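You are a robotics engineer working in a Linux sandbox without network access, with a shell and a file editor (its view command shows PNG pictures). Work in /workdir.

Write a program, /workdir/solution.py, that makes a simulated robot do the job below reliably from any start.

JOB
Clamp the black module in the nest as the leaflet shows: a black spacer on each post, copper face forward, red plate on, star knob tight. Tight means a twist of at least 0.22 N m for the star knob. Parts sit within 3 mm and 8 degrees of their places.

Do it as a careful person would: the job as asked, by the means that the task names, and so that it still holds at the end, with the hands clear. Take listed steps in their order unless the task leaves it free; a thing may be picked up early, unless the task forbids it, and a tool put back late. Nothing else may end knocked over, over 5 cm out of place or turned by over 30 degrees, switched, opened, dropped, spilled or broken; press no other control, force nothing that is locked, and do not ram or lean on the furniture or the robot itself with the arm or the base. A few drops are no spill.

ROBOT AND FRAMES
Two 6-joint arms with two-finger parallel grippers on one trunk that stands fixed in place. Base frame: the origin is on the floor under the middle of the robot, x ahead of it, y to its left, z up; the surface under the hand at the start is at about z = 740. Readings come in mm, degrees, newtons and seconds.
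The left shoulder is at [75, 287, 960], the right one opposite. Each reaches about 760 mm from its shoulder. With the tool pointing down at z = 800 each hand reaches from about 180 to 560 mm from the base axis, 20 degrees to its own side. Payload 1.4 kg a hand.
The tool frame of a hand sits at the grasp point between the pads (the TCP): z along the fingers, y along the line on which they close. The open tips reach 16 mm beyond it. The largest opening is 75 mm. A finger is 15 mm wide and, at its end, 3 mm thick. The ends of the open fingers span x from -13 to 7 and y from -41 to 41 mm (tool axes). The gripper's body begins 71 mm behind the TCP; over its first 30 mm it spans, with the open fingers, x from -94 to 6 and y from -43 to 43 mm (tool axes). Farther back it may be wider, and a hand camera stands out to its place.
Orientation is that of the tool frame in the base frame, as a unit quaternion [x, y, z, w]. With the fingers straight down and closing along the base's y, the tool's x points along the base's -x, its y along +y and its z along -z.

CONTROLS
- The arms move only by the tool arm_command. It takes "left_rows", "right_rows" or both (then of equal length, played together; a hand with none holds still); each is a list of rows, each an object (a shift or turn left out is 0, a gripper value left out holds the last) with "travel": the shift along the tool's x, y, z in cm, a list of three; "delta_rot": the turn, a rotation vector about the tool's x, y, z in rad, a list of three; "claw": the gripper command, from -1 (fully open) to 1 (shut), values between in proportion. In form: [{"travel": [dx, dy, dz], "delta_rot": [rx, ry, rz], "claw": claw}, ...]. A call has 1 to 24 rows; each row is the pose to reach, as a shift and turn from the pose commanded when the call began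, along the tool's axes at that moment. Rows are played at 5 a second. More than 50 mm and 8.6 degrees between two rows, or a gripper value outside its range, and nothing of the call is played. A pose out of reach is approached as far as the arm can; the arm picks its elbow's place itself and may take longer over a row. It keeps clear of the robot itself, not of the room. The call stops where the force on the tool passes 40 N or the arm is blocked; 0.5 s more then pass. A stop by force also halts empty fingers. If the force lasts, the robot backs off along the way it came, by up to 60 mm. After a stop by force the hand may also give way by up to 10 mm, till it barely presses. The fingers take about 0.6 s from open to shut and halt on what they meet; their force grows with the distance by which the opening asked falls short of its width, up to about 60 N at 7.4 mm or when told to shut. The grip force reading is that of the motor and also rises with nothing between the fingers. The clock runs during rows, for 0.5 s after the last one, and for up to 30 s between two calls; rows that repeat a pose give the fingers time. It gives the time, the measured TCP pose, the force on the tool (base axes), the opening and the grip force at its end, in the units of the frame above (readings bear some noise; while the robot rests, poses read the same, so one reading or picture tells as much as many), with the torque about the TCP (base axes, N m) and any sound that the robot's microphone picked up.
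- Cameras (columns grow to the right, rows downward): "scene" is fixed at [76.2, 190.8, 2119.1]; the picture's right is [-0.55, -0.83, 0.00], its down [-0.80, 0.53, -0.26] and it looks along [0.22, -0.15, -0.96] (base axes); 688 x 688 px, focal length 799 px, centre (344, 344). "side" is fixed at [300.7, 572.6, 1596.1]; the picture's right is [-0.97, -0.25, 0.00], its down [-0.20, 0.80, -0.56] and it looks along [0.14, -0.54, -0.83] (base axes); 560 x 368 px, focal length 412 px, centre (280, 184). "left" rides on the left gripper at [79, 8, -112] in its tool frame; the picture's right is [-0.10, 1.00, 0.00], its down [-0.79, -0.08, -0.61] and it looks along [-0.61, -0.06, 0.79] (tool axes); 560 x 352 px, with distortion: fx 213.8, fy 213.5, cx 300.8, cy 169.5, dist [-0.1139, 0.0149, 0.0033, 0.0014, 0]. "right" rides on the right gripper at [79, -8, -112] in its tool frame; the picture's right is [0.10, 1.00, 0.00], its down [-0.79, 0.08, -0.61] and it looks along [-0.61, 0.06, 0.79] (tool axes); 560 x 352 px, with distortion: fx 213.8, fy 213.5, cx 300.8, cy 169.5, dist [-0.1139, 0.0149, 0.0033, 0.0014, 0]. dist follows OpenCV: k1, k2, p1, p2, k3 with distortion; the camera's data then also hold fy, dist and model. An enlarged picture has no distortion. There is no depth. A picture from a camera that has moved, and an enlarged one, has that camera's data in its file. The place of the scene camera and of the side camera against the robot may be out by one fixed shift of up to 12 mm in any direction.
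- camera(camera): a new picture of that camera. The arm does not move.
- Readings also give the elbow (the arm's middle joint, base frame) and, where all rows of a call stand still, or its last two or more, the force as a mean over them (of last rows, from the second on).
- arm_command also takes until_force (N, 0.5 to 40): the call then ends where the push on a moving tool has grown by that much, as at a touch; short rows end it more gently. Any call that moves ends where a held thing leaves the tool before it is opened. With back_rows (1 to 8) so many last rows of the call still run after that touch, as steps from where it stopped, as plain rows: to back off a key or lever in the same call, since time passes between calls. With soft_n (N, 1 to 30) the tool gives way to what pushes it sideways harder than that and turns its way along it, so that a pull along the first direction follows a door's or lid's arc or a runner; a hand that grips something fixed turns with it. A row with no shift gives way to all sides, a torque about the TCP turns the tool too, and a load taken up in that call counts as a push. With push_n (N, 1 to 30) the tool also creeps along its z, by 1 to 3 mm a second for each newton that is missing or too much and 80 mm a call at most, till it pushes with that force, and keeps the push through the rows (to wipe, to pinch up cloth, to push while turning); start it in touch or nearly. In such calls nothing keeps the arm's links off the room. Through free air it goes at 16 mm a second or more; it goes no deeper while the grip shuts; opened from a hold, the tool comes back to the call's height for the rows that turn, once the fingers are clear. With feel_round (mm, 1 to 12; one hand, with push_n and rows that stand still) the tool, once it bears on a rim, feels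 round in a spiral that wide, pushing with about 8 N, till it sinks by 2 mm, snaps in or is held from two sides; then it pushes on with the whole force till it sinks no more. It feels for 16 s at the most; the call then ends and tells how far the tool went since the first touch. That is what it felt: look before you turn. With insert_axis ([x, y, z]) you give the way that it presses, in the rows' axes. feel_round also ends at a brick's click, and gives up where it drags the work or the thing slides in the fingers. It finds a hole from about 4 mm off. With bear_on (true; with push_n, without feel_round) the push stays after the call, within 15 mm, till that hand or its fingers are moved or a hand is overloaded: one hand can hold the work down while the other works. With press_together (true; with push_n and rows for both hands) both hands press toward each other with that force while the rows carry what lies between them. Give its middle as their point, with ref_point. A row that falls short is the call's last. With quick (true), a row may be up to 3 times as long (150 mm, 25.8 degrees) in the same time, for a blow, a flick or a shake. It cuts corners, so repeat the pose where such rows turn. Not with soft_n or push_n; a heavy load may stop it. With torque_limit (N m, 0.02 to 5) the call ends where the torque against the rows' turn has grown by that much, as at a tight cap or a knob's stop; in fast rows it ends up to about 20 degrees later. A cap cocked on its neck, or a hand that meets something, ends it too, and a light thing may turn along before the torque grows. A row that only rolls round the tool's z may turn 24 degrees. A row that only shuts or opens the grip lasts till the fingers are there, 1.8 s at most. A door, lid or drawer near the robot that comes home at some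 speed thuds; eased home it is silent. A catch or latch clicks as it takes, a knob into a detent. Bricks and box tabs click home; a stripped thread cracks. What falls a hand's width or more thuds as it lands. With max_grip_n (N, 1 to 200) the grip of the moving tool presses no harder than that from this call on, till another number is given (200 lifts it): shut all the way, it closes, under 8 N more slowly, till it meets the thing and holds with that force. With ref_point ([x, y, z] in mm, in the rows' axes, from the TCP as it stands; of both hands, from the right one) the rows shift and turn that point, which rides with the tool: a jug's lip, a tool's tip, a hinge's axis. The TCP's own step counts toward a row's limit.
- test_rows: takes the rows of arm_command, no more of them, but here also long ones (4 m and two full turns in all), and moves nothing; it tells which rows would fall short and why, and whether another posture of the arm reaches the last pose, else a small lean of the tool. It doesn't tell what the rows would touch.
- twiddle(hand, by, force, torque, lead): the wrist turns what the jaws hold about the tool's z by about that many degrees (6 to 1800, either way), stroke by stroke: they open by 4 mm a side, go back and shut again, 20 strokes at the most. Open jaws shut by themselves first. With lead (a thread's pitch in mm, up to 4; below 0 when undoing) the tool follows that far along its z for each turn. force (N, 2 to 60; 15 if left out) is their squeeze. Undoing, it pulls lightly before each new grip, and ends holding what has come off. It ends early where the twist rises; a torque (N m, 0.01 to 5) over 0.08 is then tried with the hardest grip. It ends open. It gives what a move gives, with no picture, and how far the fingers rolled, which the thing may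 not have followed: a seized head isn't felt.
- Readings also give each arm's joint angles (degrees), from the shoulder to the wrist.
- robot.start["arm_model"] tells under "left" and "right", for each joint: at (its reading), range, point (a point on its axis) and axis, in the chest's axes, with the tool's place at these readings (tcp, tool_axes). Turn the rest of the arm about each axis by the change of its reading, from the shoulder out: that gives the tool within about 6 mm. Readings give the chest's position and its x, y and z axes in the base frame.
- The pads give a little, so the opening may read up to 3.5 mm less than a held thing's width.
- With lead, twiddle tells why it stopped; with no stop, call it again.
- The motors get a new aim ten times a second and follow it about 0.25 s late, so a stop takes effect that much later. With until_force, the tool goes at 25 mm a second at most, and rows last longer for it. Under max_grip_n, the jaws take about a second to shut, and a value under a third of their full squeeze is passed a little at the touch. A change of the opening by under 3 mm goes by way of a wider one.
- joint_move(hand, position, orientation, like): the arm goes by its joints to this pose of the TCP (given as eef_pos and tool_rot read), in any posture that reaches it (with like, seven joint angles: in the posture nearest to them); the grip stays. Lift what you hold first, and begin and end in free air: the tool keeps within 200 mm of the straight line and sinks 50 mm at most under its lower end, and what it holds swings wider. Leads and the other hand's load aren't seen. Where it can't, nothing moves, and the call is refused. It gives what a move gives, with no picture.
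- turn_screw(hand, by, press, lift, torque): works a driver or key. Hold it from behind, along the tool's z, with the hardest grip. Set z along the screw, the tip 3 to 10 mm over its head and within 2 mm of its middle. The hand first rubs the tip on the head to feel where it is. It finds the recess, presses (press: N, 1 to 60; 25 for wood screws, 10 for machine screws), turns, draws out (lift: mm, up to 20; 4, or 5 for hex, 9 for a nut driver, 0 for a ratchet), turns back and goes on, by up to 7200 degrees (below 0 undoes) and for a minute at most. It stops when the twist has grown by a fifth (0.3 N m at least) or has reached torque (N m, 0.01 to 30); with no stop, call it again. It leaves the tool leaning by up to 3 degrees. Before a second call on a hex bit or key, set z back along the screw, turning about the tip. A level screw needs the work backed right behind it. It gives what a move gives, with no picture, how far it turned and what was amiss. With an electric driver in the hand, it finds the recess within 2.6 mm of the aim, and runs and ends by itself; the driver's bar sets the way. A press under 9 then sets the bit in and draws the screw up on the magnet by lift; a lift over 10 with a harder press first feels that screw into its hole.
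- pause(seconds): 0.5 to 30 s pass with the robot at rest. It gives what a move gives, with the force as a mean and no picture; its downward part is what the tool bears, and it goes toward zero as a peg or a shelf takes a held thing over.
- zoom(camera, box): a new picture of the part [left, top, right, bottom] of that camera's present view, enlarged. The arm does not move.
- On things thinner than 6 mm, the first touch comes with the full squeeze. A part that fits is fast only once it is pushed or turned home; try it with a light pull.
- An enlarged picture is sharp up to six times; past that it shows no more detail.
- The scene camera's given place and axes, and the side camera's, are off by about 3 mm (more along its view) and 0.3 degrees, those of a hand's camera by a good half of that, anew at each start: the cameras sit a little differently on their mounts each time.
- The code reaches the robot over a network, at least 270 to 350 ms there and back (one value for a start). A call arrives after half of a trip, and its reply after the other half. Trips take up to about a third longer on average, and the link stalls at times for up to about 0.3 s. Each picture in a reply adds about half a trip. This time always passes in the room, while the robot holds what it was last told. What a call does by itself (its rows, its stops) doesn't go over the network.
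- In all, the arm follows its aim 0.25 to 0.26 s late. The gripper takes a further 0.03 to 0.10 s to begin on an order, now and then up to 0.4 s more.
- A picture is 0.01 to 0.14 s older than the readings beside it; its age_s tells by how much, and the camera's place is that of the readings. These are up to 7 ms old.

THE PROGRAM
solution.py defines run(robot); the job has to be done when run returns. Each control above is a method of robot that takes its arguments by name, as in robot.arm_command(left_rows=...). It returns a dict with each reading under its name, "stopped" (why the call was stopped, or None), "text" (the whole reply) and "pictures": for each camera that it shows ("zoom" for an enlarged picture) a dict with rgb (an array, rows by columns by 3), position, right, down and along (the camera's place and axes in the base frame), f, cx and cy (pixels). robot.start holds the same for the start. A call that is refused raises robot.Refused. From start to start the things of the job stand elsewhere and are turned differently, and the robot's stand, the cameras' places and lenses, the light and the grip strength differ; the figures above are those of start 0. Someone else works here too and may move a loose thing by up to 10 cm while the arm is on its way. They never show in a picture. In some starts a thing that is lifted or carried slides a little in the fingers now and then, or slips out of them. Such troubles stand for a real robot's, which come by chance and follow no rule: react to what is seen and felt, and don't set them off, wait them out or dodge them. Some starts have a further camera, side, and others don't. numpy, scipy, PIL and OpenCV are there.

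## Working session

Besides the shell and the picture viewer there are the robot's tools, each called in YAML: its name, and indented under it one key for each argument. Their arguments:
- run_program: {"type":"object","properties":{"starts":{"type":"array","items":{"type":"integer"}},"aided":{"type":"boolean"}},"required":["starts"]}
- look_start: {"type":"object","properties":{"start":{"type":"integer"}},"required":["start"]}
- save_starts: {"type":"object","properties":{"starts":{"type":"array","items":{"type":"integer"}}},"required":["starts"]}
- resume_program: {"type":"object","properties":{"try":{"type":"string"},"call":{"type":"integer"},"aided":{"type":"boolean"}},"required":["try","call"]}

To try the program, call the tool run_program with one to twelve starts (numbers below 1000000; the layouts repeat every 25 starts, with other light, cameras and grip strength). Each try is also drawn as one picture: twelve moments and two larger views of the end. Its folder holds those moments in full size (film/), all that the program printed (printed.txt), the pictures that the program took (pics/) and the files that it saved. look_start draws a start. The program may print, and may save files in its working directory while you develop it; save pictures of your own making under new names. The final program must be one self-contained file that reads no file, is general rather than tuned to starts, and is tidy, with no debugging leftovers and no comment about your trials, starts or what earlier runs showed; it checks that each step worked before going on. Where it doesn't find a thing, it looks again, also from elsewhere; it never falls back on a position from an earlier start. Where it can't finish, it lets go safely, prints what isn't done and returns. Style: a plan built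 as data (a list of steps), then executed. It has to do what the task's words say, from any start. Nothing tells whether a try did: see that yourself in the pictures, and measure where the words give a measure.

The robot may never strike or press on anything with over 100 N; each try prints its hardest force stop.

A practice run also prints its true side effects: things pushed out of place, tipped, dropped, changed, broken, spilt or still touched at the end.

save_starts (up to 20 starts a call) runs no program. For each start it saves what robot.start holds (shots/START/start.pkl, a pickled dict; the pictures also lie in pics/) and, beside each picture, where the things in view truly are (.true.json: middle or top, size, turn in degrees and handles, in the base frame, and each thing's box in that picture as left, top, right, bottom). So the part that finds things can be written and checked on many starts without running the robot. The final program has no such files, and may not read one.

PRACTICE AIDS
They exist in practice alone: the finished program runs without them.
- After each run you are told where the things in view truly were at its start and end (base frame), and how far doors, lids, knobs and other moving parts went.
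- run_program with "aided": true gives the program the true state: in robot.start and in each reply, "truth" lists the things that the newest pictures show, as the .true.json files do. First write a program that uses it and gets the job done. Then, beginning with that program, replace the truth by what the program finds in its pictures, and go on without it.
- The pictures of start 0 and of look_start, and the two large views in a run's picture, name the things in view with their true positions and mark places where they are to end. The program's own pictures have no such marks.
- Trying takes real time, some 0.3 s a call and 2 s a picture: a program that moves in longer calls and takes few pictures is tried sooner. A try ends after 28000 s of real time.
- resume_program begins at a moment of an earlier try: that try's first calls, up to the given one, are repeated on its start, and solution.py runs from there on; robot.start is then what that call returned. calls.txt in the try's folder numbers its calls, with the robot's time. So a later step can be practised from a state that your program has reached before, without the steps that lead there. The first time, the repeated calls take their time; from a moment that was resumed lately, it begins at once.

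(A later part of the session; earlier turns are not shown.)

```bash
cd /workdir && ls && ls src dev && wc -l src/*.py && cat src/10_geometry.py src/20_shapes.py src/25_parts.py
```

```text
build.py
dev
pics
runs
shots
solution.py
src
start0
dev:
ba.py
base0.py
cam.py
debug.py
kin.py
lib.py
mk.py
mont.py
p1.py
p2.py
p3.py
p4.py
p_survey.py
refit_module.py
stat.py

src:
10_geometry.py
20_shapes.py
25_parts.py
30_vision.py
40_arm.py
50_bench.py
60_planner.py
70_skills.py
80_plan.py
   93 src/10_geometry.py
   65 src/20_shapes.py
   80 src/25_parts.py
  189 src/30_vision.py
  258 src/40_arm.py
  172 src/50_bench.py
  163 src/60_planner.py
  374 src/70_skills.py
   46 src/80_plan.py
 1440 total
"""Clamps the black module in the nest: four spacers, the module, the red plate and the star knob.

The parts are found by fitting their shapes to the pictures. Each arm learns its own errors from views
of the nest, and every pick and insertion is then steered and checked by the camera on the hand.
"""
import itertools
from collections import namedtuple
from contextlib import suppress

import cv2
import numpy as np
from scipy.ndimage import binary_dilation, binary_erosion, binary_opening, label, maximum_filter
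from scipy.optimize import least_squares
from scipy.spatial import ConvexHull
from scipy.spatial.transform import Rotation

DEG = np.pi / 180
TABLE_Z = 740.0


class Trouble(Exception):
    """A step did not work; the text says what was seen or felt."""


# ---------------------------------------------------------------- poses (4 x 4, mm)

def rot(vector):
    return cv2.Rodrigues(np.asarray(vector, float))[0]


def rotvec(R):
    return Rotation.from_matrix(R).as_rotvec()


def pose(R=np.eye(3), t=(0, 0, 0)):
    T = np.eye(4)
    T[:3, :3], T[:3, 3] = R, t
    return T


def shift(x=0.0, y=0.0, z=0.0):
    return pose(t=(x, y, z))


def upright(x, y, z, yaw):
    return pose(rot([0, 0, yaw]), (x, y, z))


def inv(T):
    return pose(T[:3, :3].T, -T[:3, :3].T @ T[:3, 3])


def apply(T, points):
    return np.asarray(points, float) @ T[:3, :3].T + T[:3, 3]


def nudge(six):
    """The pose with this shift and rotation vector."""
    return pose(rot(six[3:]), six[:3])


def between(A, B):
    """Shift and rotation vector from pose A to pose B, in A's axes."""
    D = inv(A) @ B
    return np.r_[D[:3, 3], rotvec(D[:3, :3])]


def adjoint(T):
    """Turns a small nudge in the axes of pose T into the same nudge in the axes that T is given in."""
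    R = T[:3, :3]
    return np.block([[R, np.cross(T[:3, 3], R.T).T], [np.zeros((3, 3)), R]])


def yaw_of(T):
    return np.arctan2(T[1, 0] - T[0, 1], T[0, 0] + T[1, 1])


def tilt_of(T):
    return np.arccos(np.clip(T[2, 2], -1, 1))


def wrap(angle, period=2 * np.pi):
    return (angle + period / 2) % period - period / 2


def norm(v):
    return float(np.linalg.norm(v))


def spread(mm, degrees):
    """Standard deviations of a pose; each argument is one number or three."""
    return np.r_[np.broadcast_to(mm, 3), np.broadcast_to(degrees, 3) * DEG].astype(float)


# ---------------------------------------------------------------- shapes

GREEN, GREY, BLACK, YELLOW, RED, WHITE, COPPER, UNKNOWN = range(8)
TYPICAL_RGB = np.array([[100, 140, 110], [120, 124, 120], [10, 10, 10], [140, 140, 20],
                        [160, 35, 25], [190, 192, 188], [130, 75, 35], [0, 0, 0]], float)


class Solid:
    """A convex piece of one colour, perhaps with round holes (x, y, radius) along z."""

    def __init__(self, points, colour, holes=(), traced=True):
        points = np.asarray(points, float)
        hull = ConvexHull(points)
        self.planes = np.unique(hull.equations.round(6), axis=0)
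        self.colour, self.holes, self.points = colour, holes, points[hull.vertices]
        self.middle = (points.min(0) + points.max(0)) / 2
        self.radius = np.linalg.norm(points - self.middle, axis=1).max()
        edges = [points[np.delete(hull.simplices[i], k)]
                 for i, near in enumerate(hull.neighbors) for k, j in enumerate(near)
                 if i < j and hull.equations[i, :3] @ hull.equations[j, :3] < 0.9999]
        for x, y, radius in holes:
            for z in (points[:, 2].min(), points[:, 2].max()):
                rim = np.array([(u, v, z) for u, v in circle(x, y, radius, 16)])
                edges += list(np.stack([rim, np.roll(rim, 1, 0)], 1))
        self.edges = np.array(edges if traced else np.zeros((0, 2, 3)))

    def moved(self, T):
        """A copy at another pose, without its holes."""
        return Solid(apply(T, self.points), self.colour)

    def depth(self, eye, rays):
        """How far along each ray from the eye the solid begins (inf where it is missed)."""
        out = np.full(len(rays), np.inf)
        to = self.middle - eye
        near = np.flatnonzero(to @ to - (rays @ to) ** 2 / np.einsum("nc,nc->n", rays, rays) < self.radius ** 2)
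        if not len(near):
            return out
        slope = self.planes[:, :3] @ rays[near].T + 1e-12
        cut = -(self.planes[:, :3] @ eye + self.planes[:, 3])[:, None] / slope
        enter = np.where(slope < 0, cut, -1e9).max(0)
        leave = np.where(slope > 0, cut, 1e9).min(0)
        hit = (enter < leave) & (enter > 0)
        for x, y, radius in self.holes:
            off = [np.linalg.norm(eye[:2] + rays[near, :2] * t[:, None] - (x, y), axis=1)
                   for t in (enter, leave)]
            hit &= np.maximum(*off) > radius
        out[near[hit]] = enter[hit]
        return out


def circle(x, y, radius, count=24):
    angles = np.arange(count) * 2 * np.pi / count
    radius = radius * (1 + (np.pi / count) ** 2 / 3)
    return np.c_[x + radius * np.cos(angles), y + radius * np.sin(angles)]


def prism(outline, z0, z1, colour, **more):
    return Solid([(x, y, z) for x, y in outline for z in (z0, z1)], colour, **more)


def box(xs, ys, zs, colour, bevel=0.0, **more):
    corners = np.array(list(itertools.product(xs, ys, zs)), float)
    inward = bevel * np.sign(corners.mean(0) - corners)
    return Solid(np.unique(np.concatenate([corners + inward * (1 - axis) for axis in np.eye(3)]), axis=0), colour, **more)


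# ---------------------------------------------------------------- the things of the job
# Each has its origin under its middle. The nest's x runs along it and its y to the back;
# a part has the nest's axes once it is in place.

DECK = 36.0
POSTS = [(x, y) for y in (29.0, -29.0) for x in (-65.0, 65.0)]
POST_TOP = DECK + 27.5
STUD, STUD_TOP = (0.0, 18.0), DECK + 39.5
POCKET = (0.0, -18.0, 10.0)
PLATE_TOP = DECK + 22
THREAD_LENGTH, PITCH = 6.7, 1.25


class Kind:
    """What a thing looks like (solids), the room it takes (bulk), its symmetry (period) and its weight (N)."""

    def __init__(self, name, solids, bulk, period=2 * np.pi, weight=0.0):
        self.name, self.solids, self.bulk, self.period, self.weight = name, solids, bulk, period, weight
        self.corners = np.concatenate([s.points for s in bulk])
        self.height = self.corners[:, 2].max()
        self.radius = np.linalg.norm(self.corners[:, :2], axis=1).max()


def nest_kind():
    def pin(x, y, radius, top):
        rings = ((radius, DECK), (radius, top - 3), (radius - 1.2, top))
        return Solid([(u, v, z) for r, z in rings for u, v in circle(x, y, r, 12)], GREY)

    pins = [pin(x, y, 3, POST_TOP) for x, y in POSTS] + [pin(*STUD, 4, STUD_TOP)]
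    block = box((-78, 78), (-44.6, 44), (7.3, DECK), GREY)
    solids = [box((-100, 100), (-54.9, 54.9), (7.2, 7.3), GREY), block,
              box((-50.7, 50.7), (-33.6, -2.5), (DECK - 1, DECK + 0.02), BLACK),
              box((-55, 55), (-44.7, -43.6), (16.5, 28.4), YELLOW)]
    return Kind("nest", solids + pins, [box((-100, 100), (-55, 55), (0, 8), GREY), block] + pins)


def leaflet_kind():
    def board(y0, y1, z0, z1, colour, **more):
        return Solid([(x, y + z * 0.51, z) for x in (-210, 210) for y in (y0, y1) for z in (z0, z1)], colour, **more)
    return Kind("leaflet", [board(0, 2, 0, 100, WHITE), board(0, 2, 100, 265, UNKNOWN)], [board(0, 60, 0, 265, UNKNOWN)])


def module_kind():
    solids = [box((-45, 45), (-8.5, 10.2), (0, 41.8), BLACK, bevel=0.9), box((-41.35, 41.35), (-7.15, 8.05), (40, 41.9), WHITE),
              box((31.85, 45.2), (-9.5, -2.55), (8.2, 41.85), WHITE), box((-44.5, 32), (-9.15, -8.3), (3, 40.5), WHITE),
              box((-44.4, 31.3), (-9.8, -8.4), (4, 37), COPPER)]
    return Kind("module", solids, [box((-45, 45), (-10, 10), (0, 42), BLACK)], weight=0.55)


def plate_kind():
    holes = [(x, y, 4) for x, y in POSTS] + [(*STUD, 5)]
    solids = [box((-78, 78), (-39.9, 39.9), (0, 6), RED, holes=holes), box((-30, 30), (-15, -5), (6, 21), RED)]
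    return Kind("plate", solids, solids, weight=1.8)


def knob_kind():
    lobe = np.array([(20.1, 1.5), (18.6, 3.9), (12.8, 7.4)])
    lobe = np.r_[lobe, lobe * (1, -1)]
    lobes = [prism(np.r_[lobe, -lobe] @ rot([0, 0, k * np.pi / 3])[:2, :2].T, 22, 34, BLACK) for k in range(3)]
    shank = prism(circle(0, 0, 10.3), 3.5, 22, BLACK)
    solids = lobes + [shank, prism(circle(0, 0, 10.3), 0, 3.5, UNKNOWN)]
    bulk = [prism(circle(0, 0, 10.3, 8), 0, 22, BLACK), prism(circle(0, 0, 20, 12), 22, 34, BLACK)]
    return Kind("knob", solids, bulk, np.pi / 3, weight=0.25)


NEST, LEAFLET, MODULE, PLATE, KNOB = nest_kind(), leaflet_kind(), module_kind(), plate_kind(), knob_kind()
SPACER = Kind("spacer", [prism(circle(0, 0, 11, 32), 0, 15.8, BLACK)], [prism(circle(0, 0, 11, 12), 0, 16, BLACK)], 0.0)
NEEDED = {NEST: 1, SPACER: 4, MODULE: 1, PLATE: 1, KNOB: 1}


def fingers(gap, colour=BLACK, pad=0.0):
    """The two fingers in the tool frame, grown by pad."""
    tip = [(5.2, 0, 16), (5.2, 2.6, 16), (-5.5, 0, 16), (-5.5, 2.6, 16), (5.7, 0, 14.5), (5.7, 3, 14.5), (-14.2, 0, 6)]
    middle = list(itertools.product((5.6, -28.2), (0.35, 7.6), (-11.2,)))
    root = list(itertools.product((6, -75), (5.4, 24.3), (-52,)))
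    grow = pad * np.r_[np.eye(3), -np.eye(3)]
    pieces = [(np.array(points)[:, None] + grow).reshape(-1, 3) + (0, gap / 2, 0) for points in (tip + middle, middle + root)]
    return [Solid(points * (1, side, 1), colour) for side in (-1, 1) for points in pieces]
```

```bash
cd /workdir && cat src/30_vision.py src/40_arm.py
```

```text
# ---------------------------------------------------------------- fitting shapes to pictures

class View:
    """An undistorted picture and the pose of its camera."""

    def __init__(self, picture, T=None):
        self.rgb = np.asarray(picture["rgb"], np.float32)
        self.f, self.centre = float(picture["f"]), np.array([picture["cx"], picture["cy"]], float)
        self.size = np.array(self.rgb.shape[1::-1])
        axes = np.array([picture["right"], picture["down"], picture["along"]], float).T
        self.given = pose(Rotation.from_matrix(axes).as_matrix(), picture["position"])
        self.T = self.given if T is None else T

    def project(self, points):
        local = apply(inv(self.T), points)
        return self.centre + self.f * local[..., :2] / np.maximum(local[..., 2:], 1e-3)

    def rays(self, pixels):
        flat = (np.asarray(pixels, float) - self.centre) / self.f
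        return np.concatenate([flat, np.ones_like(flat[..., :1])], -1) @ self.T[:3, :3].T

    def inside(self, pixels, margin=0):
        return ((pixels > margin) & (pixels < self.size - margin)).all(-1)

    def sample(self, pixels, image=None):
        grid = (np.asarray(pixels) - 0.5).astype(np.float32)
        flat = grid.reshape(-1, grid.shape[-2], 2)
        out = cv2.remap(self.rgb if image is None else image, flat[..., 0], flat[..., 1],
                        cv2.INTER_LINEAR, borderMode=cv2.BORDER_REPLICATE)
        return out.reshape(grid.shape[:-1] + out.shape[2:])

    def cast(self, pixels, scene):
        """Colour, depth and solid that each pixel should show; a scene lists (solids, pose)."""
        rays, eye = self.rays(pixels), self.T[:3, 3]
        colour, depth = np.full(len(rays), GREEN), np.full(len(rays), np.inf)
        owner = np.full(len(rays), -1)
        count = 0
        for solids, T in scene:
            local_eye, local_rays = apply(inv(T), eye), rays @ T[:3, :3]
            for solid in solids:
                d = solid.depth(local_eye, local_rays)
                nearer = d < depth
                colour[nearer], depth[nearer], owner[nearer] = solid.colour, d[nearer], count
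                count += 1
        return colour, depth, owner


def chroma(rgb):
    total = rgb[..., :1] + rgb[..., 1:2] + rgb[..., 2:]
    return (rgb - total / 3) / (total + 30)


def edge_keys(colour_a, colour_b):
    """Weights on (log brightness, chroma) that make the step from colour a to b about +1."""
    step = chroma(TYPICAL_RGB[colour_b]) - chroma(TYPICAL_RGB[colour_a])
    keys = np.c_[np.zeros(len(step)), step / np.maximum((step ** 2).sum(1, keepdims=True), 1e-9)]
    dark = (colour_a == BLACK) | (colour_b == BLACK)
    keys[dark] = 0
    keys[dark, 0] = np.where(colour_a[dark] == BLACK, 1, -1)
    return keys


def features(rgb):
    light = np.maximum(np.maximum(rgb[..., :1], rgb[..., 1:2]), rgb[..., 2:])
    return np.concatenate([np.log(light + 25), chroma(rgb)], -1)


class Outline:
    """Points on the edges of a body where a view should show a change of colour."""

    def __init__(self, view, solids, T, others, spacing=5.0, margin=4.0):
        ends = np.concatenate([s.edges for s in solids])
        owner = np.concatenate([[i] * len(s.edges) for i, s in enumerate(solids)])
        ahead = (apply(inv(view.T) @ T, ends)[..., 2] > 20).all(1)
        ends, owner = ends[ahead], owner[ahead]
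        drawn = view.project(apply(T, ends))
        length = np.linalg.norm(drawn[:, 1] - drawn[:, 0], axis=1)
        total = np.r_[0, np.cumsum(np.minimum(length, 800))]
        marks = np.arange(spacing / 2, total[-1], spacing)
        edge = np.searchsorted(total, marks) - 1
        part = ((marks - total[edge]) / np.diff(total)[edge])[:, None]
        points = ends[edge, 0] * (1 - part) + ends[edge, 1] * part
        along = (drawn[edge, 1] - drawn[edge, 0]) / length[edge, None]
        pixels = view.project(apply(T, points))
        keep = view.inside(pixels, margin)
        points, along, pixels, owner = points[keep], along[keep], pixels[keep], owner[edge][keep]
        normals = along[:, ::-1] * (1, -1)
        probes = pixels[:, None] + normals[:, None] * np.array([-margin, -0.3, 0.3, margin])[:, None]
        colour, depth, seen = (a.reshape(-1, 4) for a in view.cast(probes.reshape(-1, 2), [(solids, T)] + list(others)))
        own_depth = apply(inv(view.T) @ T, points)[:, 2]
        keep = ((seen[:, 1] == owner) != (seen[:, 2] == owner)) & (depth[:, 1:3].min(1) > own_depth - 4)
        keep &= (colour[:, 0] == colour[:, 1]) & (colour[:, 2] == colour[:, 3]) & (colour[:, 1] != colour[:, 2])
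        keep &= (colour != UNKNOWN).all(1) & ~np.isin(colour, (GREY, WHITE)).all(1)
        self.view, self.points, self.normals = view, points[keep], normals[keep]
        self.colours = colour[keep, 1:3]
        self.keys = edge_keys(*self.colours.T)
        self.owner = owner[keep]

    def measure(self, T, reach):
        """How far (px) the picture's edge lies from each point, and its strength."""
        steps = np.arange(-reach - 4, reach + 5)
        pixels = self.view.project(apply(T, self.points))
        line = pixels[:, None] + self.normals[:, None] * steps[:, None]
        along = self.normals[:, None, ::-1] * (1.5, -1.5)
        rgb = sum(self.view.sample(line + k * along) for k in (-1, 0, 1)) / 3
        level = np.einsum("nkc,nc->nk", features(rgb), self.keys)
        rise = (level[:, 4:] + level[:, 3:-1] - level[:, 1:-3] - level[:, :-4])[:, 2:-2] / 2
        peak = rise >= maximum_filter(rise, (1, 3))
        merit = np.minimum(rise, 0.6) * peak * (1 - 0.4 * np.abs(steps[4:-4]) / reach)
        best, rows = merit.argmax(1), np.arange(len(rgb))
        window = rgb[rows[:, None], best[:, None] + np.arange(1, 8)]
        change = np.diff(window, axis=1)
        slope = np.maximum(np.einsum("nkc,nc->nk", change, change[:, 1:-1].sum(1)), 0) ** 2 + 1e-9
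        offset = steps[4:-4][best] + slope @ (np.arange(6) - 2.5) / slope.sum(1)
        return offset, (rise * peak)[rows, best]

    def slopes(self, T):
        """Pixels that each point moves across its edge for a nudge of the body."""
        M = inv(self.view.T) @ T
        local = apply(M, self.points)
        across = np.c_[self.normals, -(self.normals * local[:, :2]).sum(1) / local[:, 2]]
        across = (across * self.view.f / local[:, 2:]) @ M[:3, :3]
        return np.c_[across, np.cross(self.points, across)]


class Fit:
    """A body's pose, refined until its edges match the views; sigma is the guess's spread, in the given axes."""

    def __init__(self, views, solids, guess, sigma, others=(), reaches=(12, 6, 3, 3), axes=None, start=None):
        self.T = guess if start is None else start
        root = (np.eye(6) if axes is None else adjoint(inv(axes) @ guess)) / sigma[:, None]
        belief = root.T @ root
        for reach in reaches:
            self.outlines = [o for o in (Outline(v, solids, self.T, others) for v in views) if len(o.points)]
            if not self.outlines:
                self.share, self.count = 0.0, 0
                return
            offset, strength = map(np.concatenate, zip(*(o.measure(self.T, reach) for o in self.outlines)))
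            J = np.concatenate([o.slopes(self.T) for o in self.outlines])
            trust = np.clip((strength - 0.15) / 0.3, 0, 1)
            step, prior = np.zeros(6), between(guess, self.T)
            for scale in np.geomspace(reach, max(0.6, reach / 6), 8):
                weight = trust / (1 + ((offset - J @ step) / scale) ** 2) ** 2 / (2.5 * scale) ** 2
                step = np.linalg.solve((J.T * weight) @ J + belief, (J.T * weight) @ offset - belief @ prior)
            self.T = self.T @ nudge(step)
        self.good = (np.abs(offset - J @ step) < 1.5) & (strength > 0.25)
        self.count, self.share = int(self.good.sum()), float(self.good.mean())


def sweep(view, solids, guesses, others=(), reach=40):
    """Of the guessed poses, each slid across the picture by up to reach px, the best match."""
    cell = int(np.ceil(reach / 22))
    small = cv2.resize(view.rgb, None, fx=1 / cell, fy=1 / cell, interpolation=cv2.INTER_AREA)
    far = reach // cell
    slopes = np.concatenate(np.gradient(cv2.GaussianBlur(features(small), (0, 0), 1.0) * 3, axis=(1, 0)), -1)
    slopes = np.pad(slopes.astype(np.float32), ((far, far + 2), (far, far + 2), (0, 0)))
    best = (-1.0, guesses[0])
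    for T in guesses:
        outline = Outline(view, solids, T, others, spacing=3.0 * cell + 3, margin=2.0)
        if len(outline.points) < 8:
            continue
        corners = (view.project(apply(T, outline.points)) / cell).astype(int)
        keys = np.c_[outline.keys * outline.normals[:, :1], outline.keys * outline.normals[:, 1:]].astype(np.float32)
        score = sum(np.clip(slopes[v:v + 2 * far + 1, u:u + 2 * far + 1] @ key, -0.2, 0.6)
                    for (u, v), key in zip(corners, keys)) / (len(keys) + 4) / 0.6
        if score.max() > best[0]:
            slide = (np.array(np.unravel_index(score.argmax(), score.shape))[::-1] - far) * cell
            depth = apply(inv(view.T) @ T, outline.points.mean(0))[2]
            best = (float(score.max()), shift(*view.T[:3, :2] @ slide * depth / view.f) @ T)
    return best[1], best[0]


def agreement(view, solids, T, others=()):
    """The share of a body's pixels that are dark where it is black and red where it is red, and only there."""
    drawn = view.project(apply(T, np.concatenate([solid.points for solid in solids])))
    grid = np.stack(np.meshgrid(*np.linspace(drawn.min(0) - 8, drawn.max(0) + 8, 70).T), -1).reshape(-1, 2)
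    grid = grid[view.inside(grid)]
    if len(grid) < 100:
        return 0.0
    colour, _, owner = view.cast(grid, [(solids, T)] + list(others))
    rgb = view.sample(grid)
    light = rgb.max(-1)
    own, around = (owner >= 0) & (owner < len(solids)) & (colour != UNKNOWN), ~np.isin(colour, (BLACK, UNKNOWN))
    if own.sum() < 20 or around.sum() < 20:
        return 0.0
    red = rgb[:, 0] > 2.2 * rgb[:, 1] + 10
    dark = (light < 0.5 * np.median(light[around])) & ~red
    return float(((dark == (colour == BLACK)) & (red == (colour == RED)) | (colour == COPPER) & ~dark)[own].mean())


# ---------------------------------------------------------------- cameras and arms

JOINTS, AXES = [0, 1, 3, 4, 5, 6], [2, 1, 1, 1, 0, 2]
FRICTION = np.array([0.19, 0.75, 0.42, 0.32, 0.31, 0.27]) * DEG
STIFFNESS = np.array([80.0, 80.0, 80.0, 11.0, 11.0, 11.0])
FLEX = np.array([0, 0.05, 0.2, 0.3, 0.6, 0]) * DEG
DOWN = np.diag([-1.0, 1.0, -1.0])
EMPTY = 3.0


def pointing(yaw, tilt):
    """Tool axes with the fingers down, leaning away from the hand's camera by tilt."""
    return rot([0, 0, yaw]) @ rot([0, -tilt, 0]) @ DOWN


def eased(count):
    """Fractions of a way that begin and end gently."""
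    return (1 - np.cos(np.linspace(0, np.pi, count + 1)[1:])) / 2


class Camera:
    def __init__(self, robot, name):
        self.robot, self.name = robot, name
        picture = robot.start["pictures"][name]
        self.whole = View(picture)
        self.k1, self.k2 = np.asarray(picture.get("dist", (0, 0)))[:2]

    def picture(self, points=None, T=None):
        """A view enlarged to hold the points, for a camera at pose T; with no points, all of it."""
        size = self.whole.size
        middle, half = size / 2, size / 2
        if points is not None:
            local = apply(inv(self.whole.T if T is None else T), points)
            flat = np.clip(local[:, :2] / np.maximum(local[:, 2:], 10), -1.5, 1.5)
            square = (flat ** 2).sum(1, keepdims=True)
            pixels = self.whole.centre + self.whole.f * flat * (1 + self.k1 * square + self.k2 * square ** 2)
            half = size / 2 * np.clip((np.ptp(pixels, axis=0) / size).max(), 1 / 6, 1)
            middle = np.clip((pixels.min(0) + pixels.max(0)) / 2, half, size - half)
        corners = np.r_[middle - half, middle + half].round().astype(int).tolist()
        return View(self.robot.zoom(camera=self.name, box=corners)["pictures"]["zoom"])


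class Chain:
    """Closed-form kinematics of an arm, from the robot's description of it."""

    def __init__(self, model, chest):
        point, axis = np.array(model["point"])[JOINTS] + chest, np.array(model["axis"])[JOINTS]
        tool = pose(Rotation.from_matrix(np.transpose(model["tool_axes"])).as_matrix(), np.add(model["tcp"], chest))
        wrist = point[4] + axis[4] * ((point[5] - point[4]) @ axis[4])
        self.base = np.r_[point[0, :2], point[1, 2]]
        self.offset = norm(np.cross(point[1] - self.base, axis[1]))
        self.links = np.linalg.norm(np.cross(np.diff(np.r_[point[1:4], [wrist]], axis=0), axis[1]), axis=1)
        self.links[2] = norm(np.cross(point[3] - wrist, axis[4]))
        self.wrist = apply(inv(tool), wrist)
        now = self.joints(tool)
        sense = np.sign([frame[:3, k] @ way for frame, k, way in zip(self.frames(now), AXES, axis)])
        room = (np.array(model["range"]) - np.array(model["at"])[:, None])[JOINTS] * DEG
        self.range = np.sort(now[:, None] + sense[:, None] * room, axis=1)

    def joints(self, T):
        """Joint angles for tool poses (any leading shape); a straight elbow where out of reach."""
        x, z = T[..., :3, 0], T[..., :3, 2]
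        wrist = T[..., :3, :3] @ self.wrist + T[..., :3, 3] - self.base
        turn = np.arctan2(wrist[..., 1], wrist[..., 0])
        side = np.stack([-np.sin(turn), np.cos(turn), 0 * turn], -1)
        hand = np.arctan2(z[..., 0] * np.cos(turn) + z[..., 1] * np.sin(turn), z[..., 2]) % (2 * np.pi)
        upper, fore, last = self.links
        out = np.hypot(wrist[..., 0], wrist[..., 1]) - self.offset - last * np.sin(hand)
        up = wrist[..., 2] - last * np.cos(hand)
        span = out ** 2 + up ** 2
        elbow = np.arccos(np.clip((span - upper ** 2 - fore ** 2) / (2 * upper * fore), -1, 1))
        shoulder = np.arctan2(out, up) - np.arctan2(fore * np.sin(elbow), upper + fore * np.cos(elbow))
        pivot = np.cross(side, z)
        roll = np.arctan2((np.cross(pivot, x) * z).sum(-1), (pivot * x).sum(-1))
        swing = -np.arcsin(np.clip((z * side).sum(-1), -1, 1))
        return np.stack([turn, shoulder, elbow, hand - shoulder - elbow, swing, roll], -1)

    def frames(self, q):
        """The frame after each joint; the last one is the tool's."""
        steps = [self.base, (self.offset, 0, 0)] + [(0, 0, length) for length in self.links] + [(0, 0, 0)]
        frames = [np.eye(4)]
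        for step, axis, angle in zip(steps, np.eye(3)[AXES], q):
            frames.append(frames[-1] @ pose(rot(axis * angle), step))
        return frames[1:] + [frames[-1] @ shift(*-self.wrist)]

    def tool(self, q):
        return self.frames(q)[-1]

    def load(self, q):
        """The torque of the arm's weight about each joint, in N m."""
        frames = self.frames(q)
        weights = [(2, 12.0, frames[2][:3, 3]), (3, 8.0, frames[3][:3, 3]), (4, 6.0, frames[4][:3, 3]),
                   (5, 7.0, apply(frames[6], (-40, 0, -95)))]
        torque = np.zeros(6)
        for joint, axis in ((1, 1), (2, 1), (3, 1), (4, 0)):
            lever = sum(weight * (at - frames[joint][:3, 3]) for beyond, weight, at in weights if beyond > joint)
            torque[joint] = (lever[0] * frames[joint][1, axis] - lever[1] * frames[joint][0, axis]) / 1000
        return torque

    def slack(self, q):
        """Degrees to the nearest limit of any joint or to a straight elbow."""
        limits = np.minimum(q - self.range[:, 0], self.range[:, 1] - q).min(-1)
        return np.minimum(limits, q[..., 2] - 14 * DEG) / DEG


class Arm:
    """One arm, steered by where its tool truly is rather than by where it is read."""

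    def __init__(self, robot, name):
        self.robot, self.name = robot, name
        self.chain = Chain(robot.start["arm_model"][name], np.array(robot.start["chest position"]))
        self.camera = Camera(robot, name)
        self.errors = np.r_[np.zeros(9), FLEX]
        self.sightings = []
        self.held, self.grip, self.picked_at, self.shut = None, np.eye(4), None, False
        self.read(robot.start)
        self.forget_command()
        self.given_mount = inv(self.chain.tool(self.q)) @ self.camera.whole.T
        self.mount = self.given_mount

    def read(self, reply):
        rotation = Rotation.from_quat(reply[self.name + "_tool_rot"]).as_matrix()
        self.q = self.chain.joints(pose(rotation, reply[self.name + "_eef_pos"]))
        self.gap = float(reply[self.name + "_finger_gap"])
        self.force, self.moment = np.array(reply[self.name + "_wrist_force"]), np.array(reply[self.name + "_moment"])

    def forget_command(self):
        """Takes the readings for the command, which is only roughly right until the next jump."""
        self.command, self.asked, self.command_known = self.q.copy(), self.chain.tool(self.q), False

    def truly(self, q, errors=None):
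        """The tool's true pose at these readings; errors are a shift, joint offsets and flex."""
        errors = self.errors if errors is None else errors
        return shift(*errors[:3]) @ self.chain.tool(q + errors[3:9] + errors[9:] * self.chain.load(q))

    @property
    def T(self):
        return self.truly(self.q)

    def roughly(self, T):
        """Readings for many true poses, with the flex of a middling posture."""
        return self.chain.joints(shift(*-self.errors[:3]) @ T) - self.errors[3:9] - self.errors[9:] * (0, 9, 4, 0, 0, 0)

    def readings(self, T):
        q = self.roughly(T)
        return q + self.errors[9:] * ((0, 9, 4, 0, 0, 0) - self.chain.load(q))

    def calibrate(self):
        """Fits the arm's errors to its sightings: readings, each with the camera's true pose."""
        usual, sigma = np.r_[np.zeros(9), FLEX], np.r_[10, 10, 10, np.full(6, 2 * DEG), FLEX * 0.6 + 1e-6]

        def misses(scaled):
            errors = usual + scaled * sigma
            off = [between(self.truly(q, errors), T @ inv(self.mount)) / spread(1, 0.3) for q, T in self.sightings]
            return np.concatenate(off + [scaled])

        self.errors = usual + sigma * least_squares(misses, (self.errors - usual) / sigma, loss="soft_l1", f_scale=2).x

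    def look(self, points=None):
        view = self.camera.picture(points, self.T @ self.mount)
        self.q = self.chain.joints(view.given @ inv(self.given_mount))
        view.T = self.T @ self.mount
        return view

    def bearing(self, command):
        """The tool pose to ask for, so that the held part's weight draws the soft joints to this command."""
        if self.held is not None:
            frames = self.chain.frames(command)
            middle, weight = (frames[-1] @ self.grip)[:3, 3], (0, 0, -self.held.kind.weight)
            torque = [np.cross(middle - F[:3, 3], weight) @ F[:3, axis] / 1000 for F, axis in zip(frames, AXES)]
            command = command - torque / STIFFNESS
        return self.chain.tool(command)

    def play(self, commands, gaps=None, **options):
        """Runs through these joint commands and openings."""
        gaps = [None] * len(commands) if gaps is None else np.broadcast_to(gaps, len(commands))
        steps, last = [], self.command
        for command, gap in zip(commands, gaps):
            way = between(self.chain.tool(last), self.chain.tool(command))
            count = 1 + int(max(norm(way[:3]) / 36, norm(way[3:]) / (7.4 * DEG)))
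            steps += [(last + (command - last) * (i + 1) / count, gap) for i in range(count)]
            last = command
        for first in range(0, len(steps), 24):
            rows = []
            for command, gap in steps[first:first + 24]:
                way = between(self.asked, self.bearing(command))
                rows.append({"travel": (way[:3] / 10).tolist(), "delta_rot": way[3:].tolist()})
                if gap is not None:
                    rows[-1]["claw"], self.shut = float(np.clip(1 - gap / 37.5, -1, 1)), gap == 0
            reply = self.robot.arm_command(**{self.name + "_rows": rows}, **options)
            self.read(reply)
            self.command, self.asked = command, self.bearing(command)
            if reply["stopped"]:
                self.forget_command()
                raise Trouble(f"the {self.name} arm {reply['stopped']}")
            if self.held is not None and self.gap < EMPTY:
                raise Trouble(f"the {self.held.kind.name} has slipped out")

    def jump(self, q):
        """Goes by the joints to these readings, which also settles what is commanded."""
        T = self.chain.tool(q)
        self.read(self.robot.joint_move(hand=self.name, position=T[:3, 3].tolist(),
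                                        orientation=Rotation.from_matrix(T[:3, :3]).as_quat().tolist()))
        self.command, self.asked, self.command_known = q, T, True

    def leading(self, path):
        """Commands that run ahead of a path of readings by the joints' friction."""
        lead, at, commands = self.command - self.q, self.q, []
        short = np.abs(np.subtract(path, at)).max(0) < 2 * DEG
        proven = np.clip(lead, -2.5 * FRICTION, 2.5 * FRICTION) * short
        for q in path:
            moves, way = np.abs(q - at) > 0.06 * DEG, np.sign(q - at)
            lead = np.where(moves, way * np.where(proven * way > 0.8 * FRICTION, proven * way, FRICTION), lead)
            at = np.where(moves, q, at)
            commands.append(at + lead)
        return commands

    def follow(self, poses, gaps=None, **options):
        self.play(self.leading([self.readings(T) for T in poses]), gaps, **options)

    def line(self, goal, step=15.0, gap=None):
        """Moves the tool straight to a true pose, at about step mm a row."""
        start = self.T
        way = between(start, goal)
        count = 1 + int(max(norm(way[:3]) / step, norm(way[3:]) / (5 * DEG)) + 0.7)
        self.follow([start @ nudge(way * part) for part in eased(count)], gap)

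    def reach(self, goal, tolerance, step=8.0):
        for _ in range(2):
            if norm(self.T[:3, 3] - goal[:3, 3]) > tolerance:
                self.line(goal, step)

    def trim(self, point, goal):
        """Brings a point of the tool over its goal with the wrist alone, shaking off its friction."""
        def misses(q):
            T = self.truly(q)
            return np.r_[(apply(T, point) - apply(goal, point))[:2], rotvec(T[:3, :3] @ goal[:3, :3].T)[2] / DEG]

        command, shake = self.q.copy(), np.r_[0, 0, 0, 1.8 * FRICTION[3:]]
        for _ in range(3):
            now = misses(self.q)
            if norm(now) < 0.7:
                return
            slopes = np.transpose([(misses(self.q + 1e-4 * np.eye(6)[i]) - now) / 1e-4 for i in (3, 4, 5)])
            command = command - np.r_[0, 0, 0, np.linalg.solve(slopes, now)]
            self.play([command + shake * size for size in (1, -0.9, 0.8, -0.7, 0.6, -0.5, 0.4, -0.3, 0)])

    def wiggle(self, size):
        """Circles with the wrist about what is commanded, in a spiral of up to size degrees."""
        phase = np.arange(1, 21) * np.pi / 3.5
        swing = np.c_[np.zeros((20, 3)), np.cos(phase), np.sin(phase), 1.5 * np.sin(phase * 0.6)]
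        self.play(list(self.command + swing * np.linspace(0.5, 1, 20)[:, None] * size * DEG) + [self.command])

    def open(self, gap):
        """Opens the fingers after taking all push off them."""
        self.play([self.q] * 4, [None, (self.gap + gap) / 2, gap, gap])
```

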